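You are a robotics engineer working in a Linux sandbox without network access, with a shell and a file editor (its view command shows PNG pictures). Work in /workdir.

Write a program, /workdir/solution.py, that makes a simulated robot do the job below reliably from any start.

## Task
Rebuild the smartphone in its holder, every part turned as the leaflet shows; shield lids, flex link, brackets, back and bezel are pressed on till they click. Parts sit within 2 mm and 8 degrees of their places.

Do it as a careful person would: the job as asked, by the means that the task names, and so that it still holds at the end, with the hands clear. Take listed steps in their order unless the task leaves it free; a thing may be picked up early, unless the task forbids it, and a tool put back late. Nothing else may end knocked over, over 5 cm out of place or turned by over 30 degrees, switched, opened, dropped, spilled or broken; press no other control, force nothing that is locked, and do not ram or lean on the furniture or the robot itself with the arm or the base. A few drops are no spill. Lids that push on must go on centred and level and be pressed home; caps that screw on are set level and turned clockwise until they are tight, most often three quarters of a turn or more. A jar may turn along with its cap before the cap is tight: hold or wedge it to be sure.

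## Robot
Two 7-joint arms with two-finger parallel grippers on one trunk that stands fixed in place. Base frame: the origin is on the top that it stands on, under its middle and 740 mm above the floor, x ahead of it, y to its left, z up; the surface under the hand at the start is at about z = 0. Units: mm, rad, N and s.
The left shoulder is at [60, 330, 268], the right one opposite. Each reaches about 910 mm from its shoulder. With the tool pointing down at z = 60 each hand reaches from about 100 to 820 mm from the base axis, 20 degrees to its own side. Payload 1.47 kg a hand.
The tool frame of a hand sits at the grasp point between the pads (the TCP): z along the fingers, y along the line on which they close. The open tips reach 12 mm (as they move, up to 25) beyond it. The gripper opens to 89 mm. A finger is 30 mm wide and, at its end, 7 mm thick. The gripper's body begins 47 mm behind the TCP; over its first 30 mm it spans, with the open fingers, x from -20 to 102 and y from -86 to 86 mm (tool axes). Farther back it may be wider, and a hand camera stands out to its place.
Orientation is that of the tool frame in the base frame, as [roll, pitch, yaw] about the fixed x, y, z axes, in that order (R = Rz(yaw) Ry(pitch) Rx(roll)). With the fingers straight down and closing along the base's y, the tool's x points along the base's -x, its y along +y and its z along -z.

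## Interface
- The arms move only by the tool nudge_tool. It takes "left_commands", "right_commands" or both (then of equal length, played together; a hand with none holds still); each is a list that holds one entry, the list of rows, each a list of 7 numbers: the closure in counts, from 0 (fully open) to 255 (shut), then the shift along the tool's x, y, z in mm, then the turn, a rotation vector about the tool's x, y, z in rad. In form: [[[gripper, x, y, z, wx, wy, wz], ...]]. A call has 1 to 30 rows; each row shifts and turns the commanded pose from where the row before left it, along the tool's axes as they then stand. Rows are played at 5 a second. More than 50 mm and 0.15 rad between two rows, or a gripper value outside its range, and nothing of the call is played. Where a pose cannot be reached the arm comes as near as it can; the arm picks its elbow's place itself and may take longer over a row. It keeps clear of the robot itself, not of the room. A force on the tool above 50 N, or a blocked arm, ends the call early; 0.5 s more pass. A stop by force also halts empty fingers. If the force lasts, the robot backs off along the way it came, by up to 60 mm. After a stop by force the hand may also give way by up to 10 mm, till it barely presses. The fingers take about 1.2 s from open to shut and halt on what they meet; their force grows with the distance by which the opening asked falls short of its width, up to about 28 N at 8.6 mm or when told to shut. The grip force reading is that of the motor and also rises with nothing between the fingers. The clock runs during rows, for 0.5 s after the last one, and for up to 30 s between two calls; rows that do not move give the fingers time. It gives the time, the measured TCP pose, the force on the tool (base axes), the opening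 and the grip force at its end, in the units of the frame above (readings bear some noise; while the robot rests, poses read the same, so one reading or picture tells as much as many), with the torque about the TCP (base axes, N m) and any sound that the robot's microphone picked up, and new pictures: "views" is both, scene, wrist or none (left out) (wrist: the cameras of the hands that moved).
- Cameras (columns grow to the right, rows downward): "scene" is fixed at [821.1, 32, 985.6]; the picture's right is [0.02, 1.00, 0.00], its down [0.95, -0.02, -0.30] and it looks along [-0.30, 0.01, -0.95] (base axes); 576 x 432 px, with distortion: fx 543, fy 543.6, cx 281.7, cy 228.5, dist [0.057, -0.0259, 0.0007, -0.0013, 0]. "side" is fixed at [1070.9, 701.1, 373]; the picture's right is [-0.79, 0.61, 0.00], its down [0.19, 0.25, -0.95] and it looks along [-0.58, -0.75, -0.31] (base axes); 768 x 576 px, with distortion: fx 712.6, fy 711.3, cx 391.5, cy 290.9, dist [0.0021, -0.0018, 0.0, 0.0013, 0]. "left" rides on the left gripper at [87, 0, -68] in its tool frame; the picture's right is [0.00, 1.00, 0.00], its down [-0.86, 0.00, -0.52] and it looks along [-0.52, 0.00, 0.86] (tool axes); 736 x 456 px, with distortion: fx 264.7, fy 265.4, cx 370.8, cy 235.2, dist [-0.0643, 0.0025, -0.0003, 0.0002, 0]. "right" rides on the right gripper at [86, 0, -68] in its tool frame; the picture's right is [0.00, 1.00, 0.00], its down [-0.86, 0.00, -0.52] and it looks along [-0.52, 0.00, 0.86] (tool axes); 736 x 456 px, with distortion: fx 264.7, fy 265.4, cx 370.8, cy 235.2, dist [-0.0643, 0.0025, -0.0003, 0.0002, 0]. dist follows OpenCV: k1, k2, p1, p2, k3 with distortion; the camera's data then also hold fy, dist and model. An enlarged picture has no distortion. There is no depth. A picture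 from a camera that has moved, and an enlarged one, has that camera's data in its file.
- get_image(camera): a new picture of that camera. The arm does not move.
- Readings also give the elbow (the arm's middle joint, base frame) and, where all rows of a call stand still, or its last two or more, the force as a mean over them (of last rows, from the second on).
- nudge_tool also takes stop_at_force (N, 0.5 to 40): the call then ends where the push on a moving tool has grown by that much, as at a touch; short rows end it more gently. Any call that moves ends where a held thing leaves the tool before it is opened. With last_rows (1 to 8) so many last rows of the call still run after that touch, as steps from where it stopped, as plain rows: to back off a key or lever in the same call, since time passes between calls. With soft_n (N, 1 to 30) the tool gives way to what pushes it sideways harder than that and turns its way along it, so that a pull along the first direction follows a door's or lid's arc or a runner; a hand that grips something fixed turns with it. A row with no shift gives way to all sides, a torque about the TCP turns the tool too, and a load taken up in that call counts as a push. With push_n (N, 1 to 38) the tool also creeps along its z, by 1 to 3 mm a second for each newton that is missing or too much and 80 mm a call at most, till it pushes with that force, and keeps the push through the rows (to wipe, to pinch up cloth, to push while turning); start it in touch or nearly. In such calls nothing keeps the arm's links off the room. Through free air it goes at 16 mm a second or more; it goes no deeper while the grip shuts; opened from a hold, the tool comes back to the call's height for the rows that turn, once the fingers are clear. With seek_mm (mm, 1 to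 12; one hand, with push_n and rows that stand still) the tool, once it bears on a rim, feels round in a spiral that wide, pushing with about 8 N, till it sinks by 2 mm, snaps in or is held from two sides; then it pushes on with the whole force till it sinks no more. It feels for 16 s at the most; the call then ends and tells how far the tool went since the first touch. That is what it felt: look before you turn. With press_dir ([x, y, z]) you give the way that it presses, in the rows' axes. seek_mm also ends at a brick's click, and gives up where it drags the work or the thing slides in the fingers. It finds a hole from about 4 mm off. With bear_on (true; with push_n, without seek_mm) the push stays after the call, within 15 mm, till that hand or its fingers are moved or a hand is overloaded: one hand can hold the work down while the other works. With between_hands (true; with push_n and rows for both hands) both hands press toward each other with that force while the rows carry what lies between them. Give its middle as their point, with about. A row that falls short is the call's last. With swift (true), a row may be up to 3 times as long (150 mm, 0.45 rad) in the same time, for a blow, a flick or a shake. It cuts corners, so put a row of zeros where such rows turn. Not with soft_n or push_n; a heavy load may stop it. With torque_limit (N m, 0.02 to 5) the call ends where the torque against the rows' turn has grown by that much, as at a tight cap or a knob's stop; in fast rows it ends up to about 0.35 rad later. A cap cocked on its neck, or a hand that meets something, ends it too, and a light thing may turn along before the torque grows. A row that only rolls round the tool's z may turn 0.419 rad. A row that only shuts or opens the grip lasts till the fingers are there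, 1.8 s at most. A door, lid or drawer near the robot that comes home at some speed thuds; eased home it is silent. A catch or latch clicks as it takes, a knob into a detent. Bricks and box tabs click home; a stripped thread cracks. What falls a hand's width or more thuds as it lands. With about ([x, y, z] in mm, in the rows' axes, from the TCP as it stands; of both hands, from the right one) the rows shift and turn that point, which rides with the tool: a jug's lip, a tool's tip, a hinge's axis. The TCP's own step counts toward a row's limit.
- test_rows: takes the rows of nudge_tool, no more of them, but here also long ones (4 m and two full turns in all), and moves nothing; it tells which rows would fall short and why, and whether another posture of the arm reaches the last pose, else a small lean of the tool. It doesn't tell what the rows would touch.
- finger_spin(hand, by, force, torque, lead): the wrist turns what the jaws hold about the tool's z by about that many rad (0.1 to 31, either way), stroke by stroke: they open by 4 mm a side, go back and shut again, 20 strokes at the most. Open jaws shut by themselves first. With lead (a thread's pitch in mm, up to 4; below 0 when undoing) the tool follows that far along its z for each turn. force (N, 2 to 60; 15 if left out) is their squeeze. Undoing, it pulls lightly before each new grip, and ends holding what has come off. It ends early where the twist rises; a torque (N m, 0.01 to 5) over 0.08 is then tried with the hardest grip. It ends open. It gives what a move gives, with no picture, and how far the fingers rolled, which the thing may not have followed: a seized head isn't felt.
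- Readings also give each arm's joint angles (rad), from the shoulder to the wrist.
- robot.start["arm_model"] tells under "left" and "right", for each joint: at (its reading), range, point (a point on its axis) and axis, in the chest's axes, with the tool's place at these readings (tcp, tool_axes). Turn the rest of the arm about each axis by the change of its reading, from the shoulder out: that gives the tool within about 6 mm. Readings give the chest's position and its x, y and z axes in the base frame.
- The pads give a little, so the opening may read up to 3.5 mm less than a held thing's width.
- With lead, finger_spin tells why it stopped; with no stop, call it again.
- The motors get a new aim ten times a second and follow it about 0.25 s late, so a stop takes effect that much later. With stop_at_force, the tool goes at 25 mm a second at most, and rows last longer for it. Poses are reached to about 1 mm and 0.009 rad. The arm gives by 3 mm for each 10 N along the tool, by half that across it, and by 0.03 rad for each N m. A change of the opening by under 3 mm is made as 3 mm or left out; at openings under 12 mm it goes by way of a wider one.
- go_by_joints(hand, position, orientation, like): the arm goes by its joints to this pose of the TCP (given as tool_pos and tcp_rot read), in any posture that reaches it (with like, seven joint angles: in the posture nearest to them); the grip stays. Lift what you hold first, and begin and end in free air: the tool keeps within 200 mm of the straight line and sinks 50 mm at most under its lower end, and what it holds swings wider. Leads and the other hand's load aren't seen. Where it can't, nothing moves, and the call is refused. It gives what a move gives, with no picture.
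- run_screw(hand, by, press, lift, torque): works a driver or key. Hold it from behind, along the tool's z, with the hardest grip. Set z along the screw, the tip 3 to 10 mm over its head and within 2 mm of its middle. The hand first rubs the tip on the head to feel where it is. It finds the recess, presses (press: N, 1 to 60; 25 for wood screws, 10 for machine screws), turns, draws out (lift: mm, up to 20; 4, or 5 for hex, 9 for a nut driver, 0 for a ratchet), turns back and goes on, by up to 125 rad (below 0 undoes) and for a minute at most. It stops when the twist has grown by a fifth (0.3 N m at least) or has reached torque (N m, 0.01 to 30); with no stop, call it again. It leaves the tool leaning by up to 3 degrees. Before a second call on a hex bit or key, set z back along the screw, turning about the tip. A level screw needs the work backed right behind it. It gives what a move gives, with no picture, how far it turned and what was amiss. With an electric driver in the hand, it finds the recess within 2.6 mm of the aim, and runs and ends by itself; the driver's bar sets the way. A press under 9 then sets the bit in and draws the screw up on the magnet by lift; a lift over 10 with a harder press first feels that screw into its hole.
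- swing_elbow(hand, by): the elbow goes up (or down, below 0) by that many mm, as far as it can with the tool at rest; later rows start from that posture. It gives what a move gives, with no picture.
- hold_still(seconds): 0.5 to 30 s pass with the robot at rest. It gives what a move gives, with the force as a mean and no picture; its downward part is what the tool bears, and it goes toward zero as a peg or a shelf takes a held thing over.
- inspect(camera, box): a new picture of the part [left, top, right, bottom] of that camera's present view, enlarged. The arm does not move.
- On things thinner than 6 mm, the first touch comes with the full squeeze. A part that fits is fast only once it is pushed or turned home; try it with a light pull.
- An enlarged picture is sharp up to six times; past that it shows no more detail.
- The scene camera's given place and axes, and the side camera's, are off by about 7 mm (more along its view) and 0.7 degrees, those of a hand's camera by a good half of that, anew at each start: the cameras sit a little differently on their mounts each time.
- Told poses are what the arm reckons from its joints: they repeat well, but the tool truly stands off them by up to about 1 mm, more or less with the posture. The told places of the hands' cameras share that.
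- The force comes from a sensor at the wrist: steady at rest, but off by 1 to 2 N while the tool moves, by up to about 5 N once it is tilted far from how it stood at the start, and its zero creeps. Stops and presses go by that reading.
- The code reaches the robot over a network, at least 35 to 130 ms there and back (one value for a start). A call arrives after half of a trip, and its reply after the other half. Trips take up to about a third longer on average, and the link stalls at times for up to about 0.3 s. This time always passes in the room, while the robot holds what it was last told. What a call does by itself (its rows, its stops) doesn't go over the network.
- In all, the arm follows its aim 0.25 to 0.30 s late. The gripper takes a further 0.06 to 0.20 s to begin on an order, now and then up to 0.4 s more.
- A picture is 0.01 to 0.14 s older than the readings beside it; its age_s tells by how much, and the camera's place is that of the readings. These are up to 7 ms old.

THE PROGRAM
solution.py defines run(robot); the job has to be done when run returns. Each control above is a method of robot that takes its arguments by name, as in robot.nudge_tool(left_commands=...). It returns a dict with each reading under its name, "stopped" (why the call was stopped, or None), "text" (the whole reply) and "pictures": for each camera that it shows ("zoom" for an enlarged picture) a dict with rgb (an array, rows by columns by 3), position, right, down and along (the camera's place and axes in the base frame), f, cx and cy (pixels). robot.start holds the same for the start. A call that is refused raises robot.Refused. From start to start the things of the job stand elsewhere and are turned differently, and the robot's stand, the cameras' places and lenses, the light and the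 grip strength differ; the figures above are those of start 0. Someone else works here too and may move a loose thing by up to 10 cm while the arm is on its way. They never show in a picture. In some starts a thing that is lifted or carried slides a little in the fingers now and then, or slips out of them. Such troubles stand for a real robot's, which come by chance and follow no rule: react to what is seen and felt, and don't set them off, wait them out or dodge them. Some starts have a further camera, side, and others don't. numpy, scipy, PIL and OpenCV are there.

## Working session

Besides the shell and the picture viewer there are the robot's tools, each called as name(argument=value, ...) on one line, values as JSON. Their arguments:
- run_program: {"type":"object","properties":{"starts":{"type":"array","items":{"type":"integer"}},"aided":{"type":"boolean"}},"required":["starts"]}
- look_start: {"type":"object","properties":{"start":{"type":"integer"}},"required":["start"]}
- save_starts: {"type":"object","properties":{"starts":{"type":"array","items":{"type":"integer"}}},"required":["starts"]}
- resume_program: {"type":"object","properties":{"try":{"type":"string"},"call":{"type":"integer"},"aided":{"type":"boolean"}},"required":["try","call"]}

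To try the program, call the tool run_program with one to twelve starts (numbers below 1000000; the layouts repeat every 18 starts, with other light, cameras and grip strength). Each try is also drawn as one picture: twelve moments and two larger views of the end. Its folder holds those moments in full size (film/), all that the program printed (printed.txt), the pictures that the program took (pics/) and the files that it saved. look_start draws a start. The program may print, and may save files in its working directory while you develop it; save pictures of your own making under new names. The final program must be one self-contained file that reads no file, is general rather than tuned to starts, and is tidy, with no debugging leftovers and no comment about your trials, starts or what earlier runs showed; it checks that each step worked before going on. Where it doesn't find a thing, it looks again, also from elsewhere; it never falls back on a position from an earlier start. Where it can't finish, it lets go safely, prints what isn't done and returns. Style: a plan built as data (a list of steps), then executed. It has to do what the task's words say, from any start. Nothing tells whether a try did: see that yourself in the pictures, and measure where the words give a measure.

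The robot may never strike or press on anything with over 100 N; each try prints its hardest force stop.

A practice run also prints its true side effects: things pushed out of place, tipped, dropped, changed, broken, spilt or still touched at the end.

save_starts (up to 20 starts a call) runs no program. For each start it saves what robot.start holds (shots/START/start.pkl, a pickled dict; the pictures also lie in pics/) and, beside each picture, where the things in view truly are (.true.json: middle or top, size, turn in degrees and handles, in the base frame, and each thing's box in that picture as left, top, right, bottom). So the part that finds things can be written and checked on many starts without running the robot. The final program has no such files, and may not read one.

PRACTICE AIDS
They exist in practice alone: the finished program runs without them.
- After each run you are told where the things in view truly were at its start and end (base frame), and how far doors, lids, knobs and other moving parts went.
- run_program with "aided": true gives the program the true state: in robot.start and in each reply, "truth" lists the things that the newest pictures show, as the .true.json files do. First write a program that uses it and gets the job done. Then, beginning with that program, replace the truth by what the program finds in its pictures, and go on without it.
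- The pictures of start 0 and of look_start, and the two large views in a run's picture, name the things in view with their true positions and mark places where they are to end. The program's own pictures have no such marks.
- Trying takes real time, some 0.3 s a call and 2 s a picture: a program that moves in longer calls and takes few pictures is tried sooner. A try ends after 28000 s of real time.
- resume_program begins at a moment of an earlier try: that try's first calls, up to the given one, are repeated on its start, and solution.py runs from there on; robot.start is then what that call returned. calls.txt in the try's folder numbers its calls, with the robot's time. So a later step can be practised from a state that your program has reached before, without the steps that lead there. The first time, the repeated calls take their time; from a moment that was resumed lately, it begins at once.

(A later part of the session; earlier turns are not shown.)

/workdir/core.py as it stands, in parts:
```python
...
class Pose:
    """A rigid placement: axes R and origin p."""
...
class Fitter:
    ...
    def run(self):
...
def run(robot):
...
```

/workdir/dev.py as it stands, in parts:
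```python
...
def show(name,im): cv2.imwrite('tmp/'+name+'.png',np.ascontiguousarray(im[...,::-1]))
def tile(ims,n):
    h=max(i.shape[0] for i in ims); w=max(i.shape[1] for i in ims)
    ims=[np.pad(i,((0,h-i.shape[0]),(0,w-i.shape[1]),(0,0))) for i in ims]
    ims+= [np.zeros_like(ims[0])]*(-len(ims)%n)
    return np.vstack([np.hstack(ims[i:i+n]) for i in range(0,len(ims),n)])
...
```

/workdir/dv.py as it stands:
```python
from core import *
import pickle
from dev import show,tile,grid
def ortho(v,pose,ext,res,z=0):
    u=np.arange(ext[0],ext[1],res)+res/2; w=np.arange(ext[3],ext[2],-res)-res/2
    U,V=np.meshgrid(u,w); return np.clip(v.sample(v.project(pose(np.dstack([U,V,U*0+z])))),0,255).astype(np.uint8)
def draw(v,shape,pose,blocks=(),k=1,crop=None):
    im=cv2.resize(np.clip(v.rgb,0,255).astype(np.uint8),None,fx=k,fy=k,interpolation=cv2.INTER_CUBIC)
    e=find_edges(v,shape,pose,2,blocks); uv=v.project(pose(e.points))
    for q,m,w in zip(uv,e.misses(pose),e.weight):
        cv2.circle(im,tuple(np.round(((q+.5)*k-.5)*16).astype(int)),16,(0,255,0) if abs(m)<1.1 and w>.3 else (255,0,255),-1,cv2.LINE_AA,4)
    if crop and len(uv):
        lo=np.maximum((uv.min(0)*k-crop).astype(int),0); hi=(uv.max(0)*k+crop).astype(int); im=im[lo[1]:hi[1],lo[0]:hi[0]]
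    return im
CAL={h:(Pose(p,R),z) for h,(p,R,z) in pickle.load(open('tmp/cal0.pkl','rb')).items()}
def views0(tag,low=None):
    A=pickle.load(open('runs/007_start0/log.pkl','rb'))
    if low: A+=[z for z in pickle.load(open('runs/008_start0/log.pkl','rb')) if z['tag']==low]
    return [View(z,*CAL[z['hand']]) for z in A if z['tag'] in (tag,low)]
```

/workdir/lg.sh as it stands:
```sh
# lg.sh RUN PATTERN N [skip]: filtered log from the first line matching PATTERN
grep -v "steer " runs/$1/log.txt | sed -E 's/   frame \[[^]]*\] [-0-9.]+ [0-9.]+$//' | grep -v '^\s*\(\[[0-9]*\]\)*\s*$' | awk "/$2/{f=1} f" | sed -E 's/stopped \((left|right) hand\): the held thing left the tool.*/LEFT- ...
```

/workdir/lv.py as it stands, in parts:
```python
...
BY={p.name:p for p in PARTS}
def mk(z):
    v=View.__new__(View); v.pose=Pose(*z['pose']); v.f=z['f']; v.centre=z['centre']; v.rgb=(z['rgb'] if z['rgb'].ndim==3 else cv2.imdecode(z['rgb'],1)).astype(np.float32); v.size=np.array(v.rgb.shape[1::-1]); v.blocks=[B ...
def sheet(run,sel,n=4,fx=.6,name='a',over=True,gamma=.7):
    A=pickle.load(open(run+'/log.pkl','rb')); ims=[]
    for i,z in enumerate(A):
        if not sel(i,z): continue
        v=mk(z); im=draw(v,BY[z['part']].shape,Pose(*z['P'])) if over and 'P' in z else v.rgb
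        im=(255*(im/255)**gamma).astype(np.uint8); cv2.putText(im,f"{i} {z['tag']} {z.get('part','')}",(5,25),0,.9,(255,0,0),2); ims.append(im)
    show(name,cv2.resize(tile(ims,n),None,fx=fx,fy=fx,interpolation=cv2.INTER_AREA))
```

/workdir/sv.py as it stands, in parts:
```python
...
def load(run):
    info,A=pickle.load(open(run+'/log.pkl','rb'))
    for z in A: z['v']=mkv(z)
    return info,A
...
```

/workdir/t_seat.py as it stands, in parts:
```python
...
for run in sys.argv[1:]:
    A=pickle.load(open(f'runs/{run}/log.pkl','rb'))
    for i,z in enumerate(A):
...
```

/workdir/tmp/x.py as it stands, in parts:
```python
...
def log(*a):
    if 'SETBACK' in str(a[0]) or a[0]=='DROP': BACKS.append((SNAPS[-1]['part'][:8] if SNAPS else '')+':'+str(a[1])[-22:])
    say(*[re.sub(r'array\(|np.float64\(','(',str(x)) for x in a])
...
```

```bash
cd /workdir && W=170 sh lg.sh 037_start45 "== back" 110
```

```text
== back 1942.0
[310][311] close back [454.59 319.7 15.93] [('back', ([454.06, 320.43, 16.77]), 0, (0.91))]
 choose left cost 0.8 0.8 w 64 tool [ 0. 0. 21.59] [ 127.3 -127.3 -0. ] seat True lift 0.0 -inf pitch 0.0
[312][313] refit [-0. -0.01 0. ] 0.99
 touch True 0.54 [ 0.9 -1.7 2.5]
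 depth error 0.11
[314] refit [ 1.12 0.02 -0. ] 0.96
 shut 64.1 18.1 [-0.3 -0.1 -0.1]
[315] held [-0.58 0.15 0.03] [-0. 0.29 0.11] 0.93 64.1
[316] held [ 0.75 -0.02 0.01] [ 0.14 -0.16 0.01] 0.83 64.1
SETBACK it slid in the fingers
 aside -1.0 [454.21 320.59 38.26] [180. 0. 0.]
 down True [ 0.29 -0.49 -3.56] [-0.2 0.9 3.3] [ 0.08 0.14 -0.05 2.53 0.01 0.47 0.02]
== back 1986.4
[317][318] close back [455.5 319.99 17.31] [('back', ([455.11, 319.85, 16.96]), 0, (0.91))]
 choose left cost 0.8 0.8 w 64 tool [ 0. 0. 21.59] [ 127.3 -127.3 -0. ] seat True lift 0.0 -inf pitch 0.0
[319][320] refit [-0.35 0.08 -0. ] 0.99
 touch True 0.39 [ 0.8 -1.8 2.3]
 depth error -0.23
[321] refit [ 0.53 -0.07 -0.01] 0.97
 shut 64.1 16.9 [-0.5 -0.4 0.3]
[322] held [0.05 0.13 0.03] [ 0.01 0.01 -0.08] 0.95 64.1
[323] held [ 1.29 -0.06 -0.01] [ 0.04 -0.36 0.01] 0.94 64.1
SETBACK it slid in the fingers
 aside -1.0 [454.94 320.58 38.26] [180. -0.3 0. ]
 TEXT 2020.0 LEFT-TOOL
STEP SETBACK the left arm was stopped: LEFT-TOOL
```

```bash
cd /workdir && W=150 sh lg.sh 037_start50 "== back" 70; echo; for s in 37 38 39 41 43 44 45 46 47 48 50 52; do echo $s $(grep -c "LEFT-TOOL\|left the tool" runs/037_start$s/log.txt) $(grep SETBACK runs/037_start$s/log.txt | cut -c1-40 | sort | uniq -c | tr '\n' ';'); done
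```

```text
== back 1399.1
[240][241] close back [455.18 369.71 17.36] [('back', ([454.98, 369.58, 17.07]), 0, (0.94))]
 choose left cost 0.8 0.8 w 64 tool [ 0. 0. 21.59] [ 127.3 -127.3 -0. ] seat True lift 0.0 -inf pitch 0.0
[242][243] refit [-0.01 0.19 0. ] 0.99
 touch True 0.77 [-0.5 -0.4 3. ]
 depth error -0.07
[244] refit [ 0.83 -0.11 -0.01] 0.89
 shut 63.9 18.6 [ 0.5 -0.1 0.3]
[245] held [-0.5 0.25 0.03] [0.06 0.33 0.15] 0.88 63.9
[246] held [ 1.23 -0.19 -0. ] [ 0.18 -0.51 -0.07] 0.96 63.9
SETBACK it slid in the fingers
 aside -1.0 [455.53 369.93 38.79] [180. 0.2 0. ]
 down True [ 0.37 0.17 -3.39] [0.3 0.8 3.7] [-0.06 0.15 -0.04 2.52 0.01 0.48 -0.11]
== back 1441.3
[247][248] close back [456.2 369.85 17.84] [('back', ([456.57, 369.78, 17.42]), 0, (0.93))]
 choose left cost 0.8 0.8 w 64 tool [ 0. 0. 21.59] [ 127.3 -127.3 -0. ] seat True lift 0.0 -inf pitch 0.0
[249][250] refit [-0.16 0.1 -0. ] 1.0
 touch True 0.53 [-0.2 0.3 2.8]
 depth error -0.47
[251] refit [ 0.77 0.26 -0.01] 0.81
 shut 63.9 16.6 [ 0.6 -0.1 0.3]
[252] held [-0.79 0.41 0.02] [0.12 0.41 0.25] 0.82 63.9
[253] held [ 1.67 -0.3 0. ] [ 0.22 -0.73 -0.16] 0.96 63.9
SETBACK it slid in the fingers
 aside -1.0 [456.59 370.09 38.79] [180. 0.4 0. ]
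 down True [-0.09 0.01 -2.99] [ 0.3 -0.2 2. ] [-0.04 0.15 -0.06 2.51 0.02 0.48 -0.11]
== back 1482.9
[254][255] close back [455.7 369.71 17.84] [('back', ([455.62, 370.03, 17.43]), 0, (0.93))]
 choose left cost 0.8 0.8 w 64 tool [ 0. 0. 21.59] [ 127.3 -127.3 -0. ] seat True lift 0.0 -inf pitch 0.0
[256][257] refit [ 0.16 0.15 -0. ] 1.0
 touch True 0.26 [-0.1 0.2 2.8]
 depth error 0.09
[258] refit [ 0.61 -0.58 -0.01] 0.85
 shut 63.9 16.1 [0.6 0. 0.2]
[259] held [-0.56 0.13 0.03] [-0.18 0.35 -0.08] 0.81 63.9
 TEXT 1508.1 LEFT-TOOL
SETBACK the left arm was stopped: LEFT-TOOL
== back 1511.1
[260][261] close back [486.31 55.2 34.4 ] [('back', ([484.83, 61.46, 35.42]), 0, (0.78))]
 on frame [11.52 -0.24 1.71] [0.4 4.1 0.1] 0.98
 choose left cost 0.21 0.21 w 64 tool [-1.16 0.11 19.73] [-125.4 125.4 -4.8] seat False lift 0.0 0.0 pitch 0.0
[262][263] refit [ 0.35 -0.52 0. ] 0.86
 depth error -0.25
 shut 64.4 18.2 [ 0.8 -1.7 3.9]
 aside -1.0 [456.59 369.43 38.79] [180. -0.2 0. ]
 down True [ 0.01 0.47 -2.39] [-1.1 -0.3 3.1] [-0.04 0.14 -0.06 2.51 0.02 0.48 -0.11]
== back 1546.1
[264][265] close back [455.84 370.16 17.84] [('back', ([456.15, 369.31, 17.13]), 0, (0.94))]
 choose left cost 0.8 0.8 w 64 tool [ 0. 0. 21.59] [ 127.3 -127.3 -0. ] seat True lift 0.0 -inf pitch 0.0
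[266][267] refit [-0.19 -0.15 0. ] 1.0
 touch True 0.55 [-0.4 0.2 2.7]
 depth error -0.01
[268] refit [ 0.63 0.11 -0. ] 0.94
 shut 63.9 18.1 [ 0.7 -0.1 0.2]
[269] held [-0.49 0.16 0.04] [-0.03 0.33 0.22] 0.98 63.9
[270] held [ 0.85 -0.07 0. ] [ 0.26 -0.31 0.03] 0.84 63.9
SETBACK it slid in the fingers
 aside -1.0 [455.28 369.81 38.79] [180. 0.3 0. ]
 down True [ 0.42 -0.01 -3.69] [-1.1 0.2 5.7] [-0.04 0.15 -0.06 2.51 0.01 0.48 -0.11]
== back 1584.5
[271][272] close back [456.18 369.68 17.84] [('back', ([455.77, 369.69, 17.19]), 0, (0.93))]
 choose left cost 0.8 0.8 w 64 tool [ 0. 0. 21.59] [ 127.3 -127.3 -0. ] seat True lift 0.0 -inf pitch 0.0
[273][274] refit [0.17 0.12 0. ] 1.0
 touch True 0.45 [-0.3 0.2 2.8]
 depth error 0.02
[275] refit [ 0.03 -0.11 -0.01] 0.98
 shut 63.9 18.3 [ 0.9 -0.2 0.4]
[276] held [-0.08 0.21 0.03] [-0.02 0.11 0.03] 0.98 63.9
[277] held [ 1.39 -0.12 -0.01] [ 0.18 -0.47 0.02] 0.94 63.9
SETBACK it slid in the fingers

37 0 1 SETBACK it did not go home;
38 0 1 SETBACK it did not go home;
39 1 12 SETBACK it is no longer there; 1 STEP SETBACK it is no longer there;
41 4 1 SETBACK it slid in the fingers; 11 SETBACK the fingers met something; 2 SETBACK the left arm was stopped: stoppe; 1 STEP SETBACK the fingers met something;
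43 0 1 SETBACK it did not go home; 1 SETBACK it is no longer there; 1 SETBACK it is not at its seat; 1 SETBACK the fingers lost it; 10 SETBACK the fingers met something; 1 STEP SETBACK the fingers met something;
44 0
45 4 1 SETBACK it is no longer there; 2 SETBACK it slid in the fingers; 3 SETBACK the fingers lost it; 1 STEP SETBACK the left arm was stopped: s;
46 6 4 SETBACK it is no longer there; 2 SETBACK the fingers lost it; 3 SETBACK the right arm was stopped: stopp; 1 STEP SETBACK it is no longer there;
47 0
48 0 1 SETBACK it did not go home; 3 SETBACK it slid in the fingers; 1 SETBACK the fingers lost it; 1 SETBACK the fingers met something;
50 6 4 SETBACK it slid in the fingers; 6 SETBACK the fingers met something; 2 SETBACK the left arm was stopped: stoppe; 1 SETBACK the right arm was stopped: stopp; 1 STEP SETBACK the fingers met something;
52 8 1 SETBACK it is no longer there; 2 SETBACK it slid in the fingers; 1 SETBACK the fingers lost it; 1 SETBACK the fingers met something; 3 SETBACK the left arm was stopped: stoppe; 1 SETBACK the right arm was stopped: stopp;
```

```bash
cd /workdir && W=170 sh lg.sh 037_start46 "== main cam" 110
```

```text
== main camera 380.6
[69][70] close main camera [ 652.1 -276.02 8.27] [('main came', ([ 652.7, -275.7, 8. ]), 0, (0.79))]
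 choose right cost 2.64 2.54 w 14 tool [-9. 0. 26.93] [180. -0. 0.] seat True lift 2.3 -inf pitch 0.0
[71][72] refit [ 0.03 -0.25 0. ] 0.78
 touch True 0.08 [-0.4 0.1 2.9]
 depth error -0.12
[73] refit [0.13 0.14 0. ] 0.79
 shut 14.0 16.4 [0.4 0.2 0.3]
[74] held [-0.04 0.3 -0. ] [-0.37 -0.32 0.49] 0.63 14.0
 TEXT 404.9 LEFT-TOOL
SETBACK the right arm was stopped: LEFT-TOOL
== main camera 408.0
[75][76] close main camera [ 649.88 -212.34 8. ] [('main came', ([ 662.21, -205.8 , 12.94]), 0, (0.29))]
[77] close main camera [ 649.88 -212.34 8. ] [('main came', ([ 662.83, -205.04, 8.33]), 178, (0.55))]
 choose right cost 0.44 0.44 w 14 tool [ -0.3 9.25 -21.79] [-0.8 1.9 90. ] seat False lift 0.0 0.0 pitch 1.25
[78][79] refit [-0.14 0.08 0. ] 0.93
 touch True -0.06 [-0.8 0.4 2.7]
 depth error -0.4
 shut 12.1 0.5 [-0.6 0.7 4.3]
SETBACK the fingers lost it
== main camera 437.5
[80][81] close main camera [ 662.83 -205.04 8.33] [('main came', ([ 662.35, -205.2 , 9.25]), 0, (0.23))]
[82] close main camera [ 662.83 -205.04 8.33] [('main came', ([ 663.01, -204.85, 8.59]), 175, (0.52))]
 choose right cost 4.4 0.68 w 14 tool [ -1.17 -13.13 -20.3 ] [ -5.3 -0.9 -90. ] seat False lift 0.0 0.0 pitch 1.25
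[83][84] refit [-0.4 0.23 0. ] 0.75
 touch True 0.3 [1.6 0.7 2.3]
 depth error -0.26
 shut 14.0 16.5 [-0.1 0.6 0.1]
 aside 1.22 [ 604.05 -318.28 30.66] [ 85.3 -80.7 61.6]
 TEXT 467.7 LEFT-TOOL
SETBACK the right arm was stopped: LEFT-TOOL
== main camera 470.7
[85][86] close main camera [ 623.86 -232.86 8. ] []
[87] close main camera [ 623.86 -232.86 8. ] [('main came', ([ 605.88, -246.72, 4.86]), 88, (-0.03))]
[88]survey -232.85838481692258 59 [('antenna', ([ 440., -156.]), 1.0), ('fingerpri', ([ 515., -308.]), 0.97), ('large shi', ([ 611., -131.]), 0.94), ('main came', ([ 661.
[94][95] close main camera [ 661.01 -221.44 6.85] [('main came', ([ 660.47, -220.91, 8.51]), 0, (0.66))]
[96] close main camera [ 661.01 -221.44 6.85] [('main came', ([ 660.5 , -220.92, 7.6 ]), 0, (0.61))]
 choose right cost 4.04 2.54 w 14 tool [ 9. -0. 26.93] [180. -0. 0.] seat True lift 2.3 -inf pitch 0.0
[97][98] refit [-0.85 0.36 0. ] 0.77
 touch True 0.51 [-1. 0.4 2.8]
 depth error 0.01
[99] refit [ 0.49 -0.06 0. ] 0.82
 shut 14.0 16.5 [-0.3 0.5 0. ]
[100] held [-0.15 0.3 0. ] [-0.25 -0.87 0.02] 0.62 14.0
 TEXT 537.7 LEFT-TOOL
SETBACK the right arm was stopped: LEFT-TOOL
== main camera 541.3
[101][102] close main camera [585.38 -20.15 8. ] [('main came', ([577.82, -7.01, 8.7 ]), 0, (0.0))]
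[103] close main camera [585.38 -20.15 8. ] [('main came', ([582.75, -36.11, 24.27]), 91, (0.19))]
[104][105][106] close main camera [517.83 37.65 19.89] [('main came', ([506.39, 39.95, 26.89]), 0, (0.0))]
[107] close main camera [517.83 37.65 19.89] [('main came', ([525.01, 32.83, 32.81]), 179, (0.21))]
[108][109] close main camera [558.91 28.53 20.8 ] []
[110] close main camera [558.91 28.53 20.8 ] [('main came', ([555.96, 28.02, 28.71]), 180, (0.16))]
[111][112] close main camera [437.83 63.21 19.74] [('main came', ([443.67, 50.79, 34.47]), 0, (0.17))]
[113] close main camera [437.83 63.21 19.74] [('main came', ([443.41, 50.88, 33.67]), 0, (0.18))]
[114][115] close main camera [606.21 140.52 6.15] [('large shi', ([607.16, 138.4 , 11.26]), 0, (0.38))]
[116] close main camera [606.21 140.52 6.15] [('large shi', ([601.83, 138.2 , 13.04]), 174, (0.35)), ('main came', ([604.6 , 147.36, 7.85]), 88, (0.13))]
[117][118] close main camera [ 395.73 -141.57 9.07] [('main came', ([ 394.55, -140.63, 10.34]), 0, (0.21))]
[119] close main camera [ 395.73 -141.57 9.07] [('main came', ([ 394.61, -140.65, 9.22]), 179, (0.54))]
 choose right cost 0.42 0.42 w 14 tool [ 10.39 0.15 -21.33] [ 0.4 -0.9 0. ] seat False lift 0.0 0.0 pitch 1.25
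[120][121] refit [-0.58 -0.23 0. ] 0.38
SETBACK it is no longer there
== main camera 662.2
[122][123] close main camera [ 394.61 -140.65 9.22] [('main came', ([ 394.53, -140.86, 7.74]), 0, (0.2))]
[124] close main camera [ 394.61 -140.65 9.22] [('main came', ([ 394.7 , -140.68, 9.14]), 178, (0.54))]
 choose right cost 0.44 0.44 w 14 tool [ 10.78 -0.3 -21.15] [-0.7 -1.9 -0. ] seat False lift 0.0 0.0 pitch 1.25
[125][126] refit [-0.74 -0.18 0. ] 0.38
SETBACK it is no longer there
== main camera 681.0
[127][128] close main camera [ 394.7 -140.68 9.14] [('main came', ([ 394.66, -140.24, 7.5 ]), 0, (0.19))]
[129] close main camera [ 394.7 -140.68 9.14] [('main came', ([ 394.78, -140.47, 8.95]), 179, (0.51))]
 choose right cost 0.42 0.42 w 14 tool [ 10.55 -0.2 -21.29] [-0.5 -1.3 -0. ] seat False lift 0.0 0.0 pitch 1.25
[130][131] refit [-5.77 4.11 0. ] 0.26
SETBACK it is no longer there
== main camera 699.7
[132][133] close main camera [ 394.78 -140.47 8.95] [('main came', ([ 394.58, -140.8 , 8.31]), 0, (0.22))]
[134] close main camera [ 394.78 -140.47 8.95] [('main came', ([ 394.7 , -140.44, 9.41]), 177, (0.52))]
 choose right cost 0.42 0.42 w 14 tool [ -0.12 8.78 -21.99] [-2. 2.5 90. ] seat False lift 0.0 0.0 pitch 1.25
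[135][136] refit [0.2 5.82 0. ] 0.43
 touch True -0.95 [-0.9 -0.1 3. ]
 depth error -0.1
 shut 13.3 3.2 [ 0. 0.5 -0.2]
SETBACK the fingers lost it
== main camera 729.8
[137][138] close main camera [ 394.7 -140.44 9.41] [('main came', ([ 394.39, -140.73, 9.94]), 0, (0.22))]
[139] close main camera [ 394.7 -140.44 9.41] [('main came', ([ 394.77, -140.64, 9.4 ]), 178, (0.45))]
[140]survey -140.44319413791922 57 [('antenna', ([ 440., -155.]), 1.0), ('small shi', ([ 610., -191.]), 0.95), ('large shi', ([ 611., -131.]), 0.89), ('main boar', ([ 530
[144][145] close main camera [605.22 257.79 7.22] [('main came', ([605.53, 256.55, 9.8 ]), 0, (0.18))]
[146] close main camera [605.22 257.79 7.22] [('main came', ([605.9 , 259.94, 11.19]), 94, (0.28))]
[147][148] close main camera [602.96 200.37 6.94] [('main came', ([604.16, 196.88, 4.97]), 0, (0.16))]
[149] close main camera [602.96 200.37 6.94] [('main came', ([605.03, 196.28, 5.22]), 175, (0.17))]
[150][151] close main camera [ 662.79 -363.02 7.02] [('main came', ([ 660.93, -372.07, 2.01]), 0, (0.17))]
[152] close main camera [ 662.79 -363.02 7.02] [('main came', ([ 662.81, -362.57, 5.9 ]), 176, (0.3)), ('flex link', ([ 661.3 , -406.88, 7.58]), 89, (0.06))]
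[153][154] close main camera [ 394.58 -141.45 7.97] [('large shi', ([ 394.94, -137.18, 11.82]), 0, (0.4))]
[155] close main camera [ 394.58 -141.45 7.97] [('main came', ([ 394.55, -140.48, 8.95]), 178, (0.51))]
 choose right cost 2.49 0.61 w 14 tool [ 12.1 -0.66 -21.1 ] [-1.6 -1.4 -0. ] seat False lift 0.0 0.0 pitch 1.25
[156][157] refit [-0.98 4.14 -0. ] 0.32
SETBACK it is no longer there
== main camera 852.0
[158][159] close main camera [ 394.55 -140.48 8.95] [('main came', ([ 394.28, -140.66, 9.95]), 0, (0.22))]
[160] close main camera [ 394.55 -140.48 8.95] [('main came', ([ 394.9 , -140.05, 10.16]), 175, (0.46))]
[161]survey -140.4762035975379 57 [('antenna', ([ 440., -155.]), 1.0), ('small shi', ([ 610., -191.]), 0.93), ('large shi', ([ 611., -131.]), 0.91), ('main boar', ([ 530.
[165][166] close main camera [605.82 141.18 7.2 ] [('large shi', ([602.14, 139.28, 5.48]), 0, (0.33))]
[167] close main camera [605.82 141.18 7.2 ] [('main came', ([605.17, 139.73, 5.96]), 179, (0.3))]
[168][169] close main camera [604.91 258.12 8.54] [('main came', ([605.15, 261.22, 9.35]), 0, (0.2))]
[170] close main camera [604.91 258.12 8.54] [('main came', ([605.88, 261.46, 9.82]), 177, (0.3))]
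[171][172] close main camera [602.61 200.02 8.1 ] [('main came', ([602.37, 197.34, 1.66]), 0, (0.1))]
[173] close main camera [602.61 200.02 8.1 ] [('main came', ([604.2 , 191.42, 2.34]), 88, (0.25))]
[174][175] close main camera [ 395.25 -141.46 8.74] [('large shi', ([ 394.93, -136.95, 12.22]), 0, (0.39))]
[176] close main camera [ 395.25 -141.46 8.74] [('main came', ([ 394.8 , -140.2 , 9.78]), 174, (0.48))]
```

```bash
cd /workdir && for s in 39 41 45 46 50 52; do echo "--- $s"; grep -E "^==|left the tool|SETBACK| held | aside| choose" runs/037_start$s/log.txt | sed -E 's/ +/ /g' | awk '/^==/{hdr=$0; buf=""} {buf=buf"\n   "substr($0,1,120)} /TEXT.*left the tool/{print buf}' ; done | sed -E 's/stopped \((left|right) hand\): the held thing left the tool.*/LEFT-TOOL/' | head -120; grep -h "TEXT.*left the tool" runs/037_start46/log.txt | head -1
```

```text
--- 39

   == wide camera 332.4
    choose right cost 2.63 2.63 w 12 tool [ -0. -10.5 26.88] [ 127.3 -127.3 -0. ] seat True lift 2.3 -inf pitch 0.0
   [66] held [-0.15 0.2 -0. ] [ 0.15 -0.54 -0.14] 0.63 12.0
   [67] held [ 0.14 -0.04 0. ] [-0. 0.53 0.01] 0.74 12.0
    TEXT 366.1 stopped in row 3 (right hand): the held thing left the tool; the commanded pose is now the measured one
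--- 41

   == ringer 793.6
    choose left cost 1.81 1.81 w 16 tool [ 1.5 -0. 27.45] [180. -0. 0.] seat True lift 1.8 -inf pitch 0.0
   [122] held [-0.12 0.11 0. ] [-0.09 -0.23 0.22] 0.86 16.1
    TEXT 820.5 LEFT-TOOL

   == flex link 1749.2
    choose left cost 2.57 2.57 w 11 tool [ 0. -30.75 24.55] [ 127.3 -127.3 -0. ] seat True lift 2.4 -4.2 pitch 0.0
   [320] held [-0.04 0.06 0. ] [-0.02 0.11 0.04] 0.93 10.8
    TEXT 1926.2 LEFT-TOOL
--- 45

   == earpiece 209.0
    choose right cost 0.41 0.41 w 9 tool [-24.19 -0.1 10.76] [-122.4 -0.3 -131.7] seat False lift 0.0 0.0 pitch 1.25
    TEXT 292.3 stopped in row 3 (right hand): the held thing left the tool; the commanded pose is now the measured one

   == earpiece 330.1
    choose right cost 8.48 0.48 w 9 tool [-23.97 -0.62 11.12] [-122.8 -1.7 -130.2] seat False lift 0.0 0.0 pitch 1.25
    TEXT 359.9 stopped in row 3 (right hand): the held thing left the tool; the commanded pose is now the measured one

   == back 1986.4
    choose left cost 0.8 0.8 w 64 tool [ 0. 0. 21.59] [ 127.3 -127.3 -0. ] seat True lift 0.0 -inf pitch 0.0
   [322] held [0.05 0.13 0.03] [ 0.01 0.01 -0.08] 0.95 64.1
   [323] held [ 1.29 -0.06 -0.01] [ 0.04 -0.36 0.01] 0.94 64.1
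   SETBACK it slid in the fingers
    aside -1.0 [454.94 320.58 38.26] [180. -0.3 0. ]
    TEXT 2020.0 LEFT-TOOL
--- 46

   == main camera 380.6
    choose right cost 2.64 2.54 w 14 tool [-9. 0. 26.93] [180. -0. 0.] seat True lift 2.3 -inf pitch 0.0
   [74] held [-0.04 0.3 -0. ] [-0.37 -0.32 0.49] 0.63 14.0
    TEXT 404.9 LEFT-TOOL

   == main camera 437.5
    choose right cost 4.4 0.68 w 14 tool [ -1.17 -13.13 -20.3 ] [ -5.3 -0.9 -90. ] seat False lift 0.0 0.0 pitch 1.25
    aside 1.22 [ 604.05 -318.28 30.66] [ 85.3 -80.7 61.6]
    TEXT 467.7 LEFT-TOOL

   == main camera 470.7
    choose right cost 4.04 2.54 w 14 tool [ 9. -0. 26.93] [180. -0. 0.] seat True lift 2.3 -inf pitch 0.0
   [100] held [-0.15 0.3 0. ] [-0.25 -0.87 0.02] 0.62 14.0
    TEXT 537.7 LEFT-TOOL
--- 50

   == antenna 806.0
    choose right cost 2.3 0.44 w 20 tool [10.5 -0.01 26.45] [-180. -0. -0.] seat False lift 0.0 0.0 pitch 0.0
    aside 0.79 [ 388.34 -279.4 31.29] [124. 130.5 0. ]
    TEXT 837.0 LEFT-TOOL

   == back 1482.9
    choose left cost 0.8 0.8 w 64 tool [ 0. 0. 21.59] [ 127.3 -127.3 -0. ] seat True lift 0.0 -inf pitch 0.0
   [259] held [-0.56 0.13 0.03] [-0.18 0.35 -0.08] 0.81 63.9
    TEXT 1508.1 LEFT-TOOL

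   == back 1623.7
    choose left cost 0.8 0.8 w 64 tool [ 0. 0. 21.59] [ 127.3 -127.3 -0. ] seat True lift 0.0 -inf pitch 0.0
   [283] held [-0.46 0.27 0.03] [0.04 0.36 0.14] 0.88 63.9
    TEXT 1649.2 LEFT-TOOL
--- 52

   == front camera 275.8
    choose right cost 3.01 3.01 w 10 tool [-10.5 0. 27.32] [180. -0. 0.] seat True lift 1.8 -inf pitch 0.0
   [49] held [-0.16 0.25 -0.01] [-0.03 -1. -0.02] 0.97 9.9
    TEXT 300.4 LEFT-TOOL

   == wide camera 449.5
    choose left cost 2.63 2.63 w 12 tool [ 0. 10.5 26.88] [ 127.3 -127.3 -0. ] seat True lift 2.3 -inf pitch 0.0
   [87] held [-0.09 0.21 0. ] [-0. 0.16 -0.12] 0.67 11.9
    TEXT 477.6 LEFT-TOOL

   == headphone jack 960.4
    choose left cost 3.42 1.83 w 16 tool [-3. 0. 27.45] [180. -0. 0.] seat True lift 1.8 -inf pitch 0.0
   [165] held [-0.25 0.22 -0. ] [-0.02 -0.82 0.07] 0.75 15.8
    TEXT 988.7 LEFT-TOOL

   == back 2946.5
    choose left cost 0.8 0.8 w 64 tool [ 0. 0. 21.59] [ 127.3 -127.3 -0. ] seat True lift 0.0 -inf pitch 0.0
   [557] held [0.07 0.16 0.02] [ 0.18 -0.01 0.22] 0.8 64.0
    TEXT 2972.8 stopped in row 2 (left hand): the held thing left the tool; the commanded pose is now the measured one
      TEXT 404.9 stopped (right hand): the held thing left the tool; the commanded pose is now the measured one
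```

```bash
cd /workdir && cat lv.py && ls runs/037_start46 && grep -n "" runs/037_start46/calls.txt | awk -F'[: ]' '1' | sed -n '1,3p'
```

```text
from dv import *
import sys
BY={p.name:p for p in PARTS}
def mk(z):
    v=View.__new__(View); v.pose=Pose(*z['pose']); v.f=z['f']; v.centre=z['centre']; v.rgb=(z['rgb'] if z['rgb'].ndim==3 else cv2.imdecode(z['rgb'],1)).astype(np.float32); v.size=np.array(v.rgb.shape[1::-1]); v.blocks=[Block(Pose(p,R),h) for p,R,h in z.get('blocks',[])]; v.tool=Pose(*z['tool']); return v
def sheet(run,sel,n=4,fx=.6,name='a',over=True,gamma=.7):
    A=pickle.load(open(run+'/log.pkl','rb')); ims=[]
    for i,z in enumerate(A):
        if not sel(i,z): continue
        v=mk(z); im=draw(v,BY[z['part']].shape,Pose(*z['P'])) if over and 'P' in z else v.rgb
        im=(255*(im/255)**gamma).astype(np.uint8); cv2.putText(im,f"{i} {z['tag']} {z.get('part','')}",(5,25),0,.9,(255,0,0),2); ims.append(im)
    show(name,cv2.resize(tile(ims,n),None,fx=fx,fy=fx,interpolation=cv2.INTER_AREA))
calls.txt
film
film.png
log.pkl
log.txt
pics
printed.txt
snaps.pkl
solution.py
1:1 4.4 s go_by_joints
2:2 5.6 s nudge_tool
3:3 5.7 s inspect
```

```bash
cd /workdir && cat > tmp/v.py <<'E'
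from lv import *
sheet('runs/037_start46',lambda i,z:i in(75,77,101,103,104,119,140,141),n=2,fx=.9,over=False)
A=pickle.load(open('runs/037_start46/log.pkl','rb'))
print([(i,z['tag']) for i,z in enumerate(A) if 86<i<145 and z['tag'] in('over','zoom','onholder')])
E
python tmp/v.py; ls runs/037_start46/film
```

```text
[(88, 'over'), (89, 'zoom'), (90, 'zoom'), (91, 'zoom'), (92, 'zoom'), (93, 'zoom'), (104, 'onholder'), (140, 'over'), (141, 'zoom'), (142, 'zoom'), (143, 'zoom')]
00_0s.png
01_34s.png
02_86s.png
03_130s.png
04_199s.png
05_310s.png
06_429s.png
07_666s.png
08_781s.png
09_945s.png
10_1180s.png
11_1311s.png
```

View /workdir/tmp/a.png

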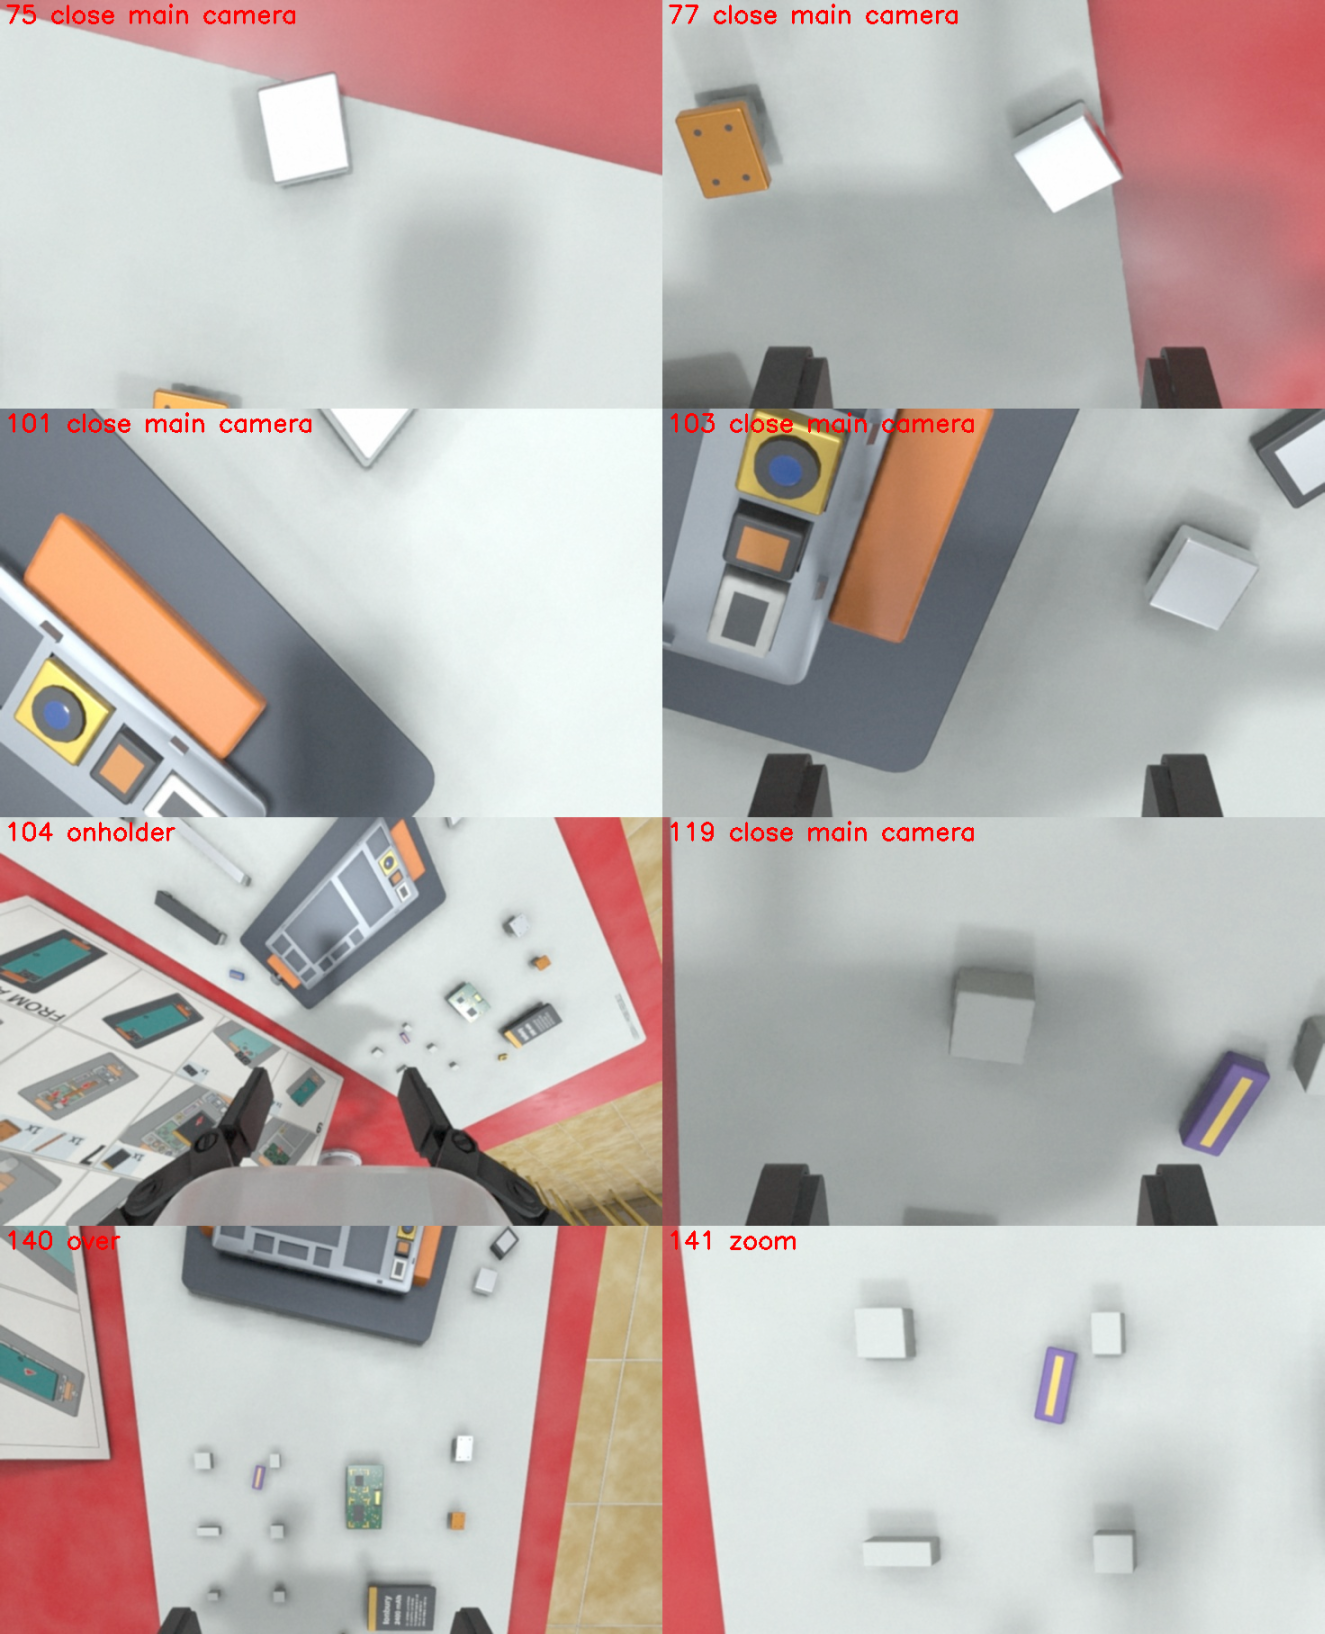

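```bash
cd /workdir && W=150 sh lg.sh 037_start41 "== flex link 1749" 48; echo ......; W=150 sh lg.sh 037_start50 "== back 1623" 40 8
```

```text
== flex link 1749.2
[278][279] close flex link [480.26 310.2 14.53] []
[280] close flex link [480.26 310.2 14.53] []
[281]survey 310.20033230939725 48 [('black bra', ([400., 240.]), 0.96), ('silver br', ([465., 240.]), 0.93), ('back', ([455., 421.]), 0.92), ('flex li
[286][287] close flex link [480.24 310.14 13.99] []
[288] close flex link [480.24 310.14 13.99] []
[289][290] close flex link [464.81 244.76 13.79] [('silver br', ([464.86, 239.92, 15.95]), 0, (0.93))]
[291] close flex link [464.81 244.76 13.79] [('silver br', ([464.88, 239.93, 15.68]), 0, (0.79))]
[292][293] close flex link [ 310.09 -183.37 12.76] [('flex link', ([ 304.11, -181.83, 28.61]), 0, (0.17))]
[294] close flex link [ 310.09 -183.37 12.76] [('flex link', ([ 303.88, -184.28, 2.63]), 0, (0.2))]
[295][296] close flex link [659.23 246.47 13.74] []
[297] close flex link [659.23 246.47 13.74] []
[298][299][300] close flex link [582.31 130.23 32.89] [('flex link', ([563.63, 138.79, 13.87]), 0, (0.2))]
[301] close flex link [582.31 130.23 32.89] [('flex link', ([583.87, 136.54, 34.98]), 0, (0.16))]
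[302][303] close flex link [537.79 54.65 32.23] [('back', ([533.44, 81.73, 28.01]), 0, (0.41)), ('silver br', ([540.14, 21.56, 14.15]), 0, (0.39))]
[304] close flex link [537.79 54.65 32.23] [('silver br', ([539.1 , 21.68, 13.14]), 0, (0.39)), ('back', ([533.2 , 81.78, 27.74]), 0, (0.37))]
[305][306] close flex link [658.21 374.24 15.17] []
[307] close flex link [658.21 374.24 15.17] [('flex link', ([669.34, 418.34, 1.54]), 11, (-0.06))]
[308]survey 330 45 [('black bra', ([400., 240.]), 0.94), ('silver br', ([465., 240.]), 0.92), ('back', ([455., 420.]), 0.91), ('flex link', ([480., 31
[312][313] close flex link [480.05 310.06 13.71] []
[314] close flex link [480.05 310.06 13.71] []
[315][316] close flex link [480. 310.27 14.89] [('flex link', ([480.05, 309.94, 14.13]), 0, (0.87))]
 choose left cost 2.57 2.57 w 11 tool [ 0. -30.75 24.55] [ 127.3 -127.3 -0. ] seat True lift 2.4 -4.2 pitch 0.0
[317][318] refit [-0.11 0.03 0. ] 0.96
 touch True 0.46 [-1.3 0.3 2.8]
 depth error 0.31
[319] refit [ 0.41 0.06 -0. ] 0.91
 shut 10.8 15.9 [ 0.3 0.4 -0.1]
[320] held [-0.04 0.06 0. ] [-0.02 0.11 0.04] 0.93 10.8
 TEXT 1926.2 LEFT-TOOL
SETBACK the left arm was stopped: LEFT-TOOL
== flex link 1929.6
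[321][322] close flex link [518.84 82.84 31.28] [('flex link', ([518.77, 83.84, 34.36]), 0, (0.77)), ('silver br', ([520.53, 112.16, 30.61]), 0, (0.22
 on frame [-0.6 0.1 1.42] [-0.6 3.4 13.1] 0.87
 choose left cost 6.45 2.57 w 11 tool [ 0. -30.75 24.55] [ 127.3 -127.3 -0. ] seat True lift 2.4 -4.2 pitch 0.0
[323][324] refit [ 0.67 -0.04 0. ] 0.93
 above wanted 2.35
SETBACK the fingers met something
== flex link 1952.8
[325][326] close flex link [518.77 83.84 34.36] [('flex link', ([519.18, 83.78, 35.34]), 0, (0.75))]
 on frame [-0.57 0.07 1.39] [-0.6 3.3 13.1] 0.87
 choose left cost 10.38 3.54 w 11 tool [ -0. -47.25 24.55] [ 127.3 -127.3 -0. ] seat True lift 3.3 -inf pitch 0.0
[327][328] refit [ 0.6 -0.23 0. ] 0.91
 above wanted 2.34
SETBACK the fingers met something
== flex link 1977.6
[329][330] close flex link [519.18 83.78 35.34] [('flex link', ([519.13, 83.93, 34.92]), 0, (0.78))]
 on frame [-0.59 0.09 1.38] [-0.5 3.3 13.1] 0.87
......
 shut 63.9 18.2 [ 0.3 -0.1 0.9]
[283] held [-0.46 0.27 0.03] [0.04 0.36 0.14] 0.88 63.9
 TEXT 1649.2 LEFT-TOOL
SETBACK the left arm was stopped: LEFT-TOOL
== back 1652.8
[284][285] close back [495.62 104.95 8.4 ] [('back', ([506.52, 140.23, 11.04]), 1, (0.78))]
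 choose left cost 15.9 0.83 w 64 tool [-0. -3. 21.59] [ 127.3 -127.3 -0. ] seat True lift 0.0 -inf pitch 0.0
[286][287] refit [ 0.12 0.59 -0. ] 0.71
 touch True 10.73 [0.6 0.2 2.9]
 above wanted 6.87
SETBACK the fingers met something
== back 1671.7
[288][289] close back [506.52 140.23 11.04] [('back', ([506.61, 140.34, 10.42]), 0, (0.84))]
 choose left cost 22.48 0.81 w 64 tool [-0. -1.5 21.59] [ 127.3 -127.3 -0. ] seat True lift 0.0 -inf pitch 0.0
[290][291] refit [ 0.05 0.24 -0. ] 0.82
 touch True 10.74 [0.1 0.1 2.7]
 above wanted 7.2
SETBACK the fingers met something
== back 1690.7
[292][293] close back [506.61 140.34 10.42] [('back', ([506.55, 140.51, 10.45]), 0, (0.84))]
 choose left cost 26.4 0.81 w 64 tool [-0. -1.5 21.59] [ 127.3 -127.3 -0. ] seat True lift 0.0 -inf pitch 0.0
[294][295] refit [ 0.18 0.18 -0. ] 0.81
 touch True 10.82 [0.4 0.5 2.8]
 above wanted 7.27
SETBACK the fingers met something
== back 1708.2
[296][297] close back [506.55 140.51 10.45] [('back', ([506.52, 140.8 , 10.18]), 0, (0.86))]
 choose left cost 30.95 0.8 w 64 tool [ 0. 0. 21.59] [ 127.3 -127.3 -0. ] seat True lift 0.0 -inf pitch 0.0
[298][299] refit [0.01 0.04 0. ] 0.82
 touch True 11.19 [0.3 0.1 2.8]
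 above wanted 7.65
SETBACK the fingers met something
== back 1725.3
[300][301] close back [506.52 140.8 10.18] [('back', ([506.58, 140.52, 10.3 ]), 0, (0.84))]
 choose left cost 34.73 0.81 w 64 tool [-0. -1.5 21.59] [ 127.3 -127.3 -0. ] seat True lift 0.0 -inf pitch 0.0
[302][303] refit [-0.12 0.43 -0. ] 0.83
 touch True 11.19 [0.4 0.1 2.7]
 above wanted 7.62
SETBACK the fingers met something
STEP SETBACK the fingers met something
```

```bash
cd /workdir && cat > tmp/v.py <<'E'
from lv import *
ims=[]
for run,idx in(('037_start41',(278,279,316,321,322)),('037_start50',(284,285,252,253,275))):
    A=pickle.load(open(f'runs/{run}/log.pkl','rb'))
    for i in idx:
        z=A[i]; v=mk(z); im=draw(v,BY[z['part']].shape,Pose(*z['P'])) if z['tag']!='close' else v.rgb
        im=(255*(im/255)**.7).astype(np.uint8); cv2.putText(im,f"{run[-2:]} {i} {z['tag']}",(5,25),0,.9,(255,0,0),2); ims.append(im)
show('a',cv2.resize(tile(ims,2),None,fx=.8,fy=.8,interpolation=cv2.INTER_AREA))
E
python tmp/v.py
```

```text
(no output)
```

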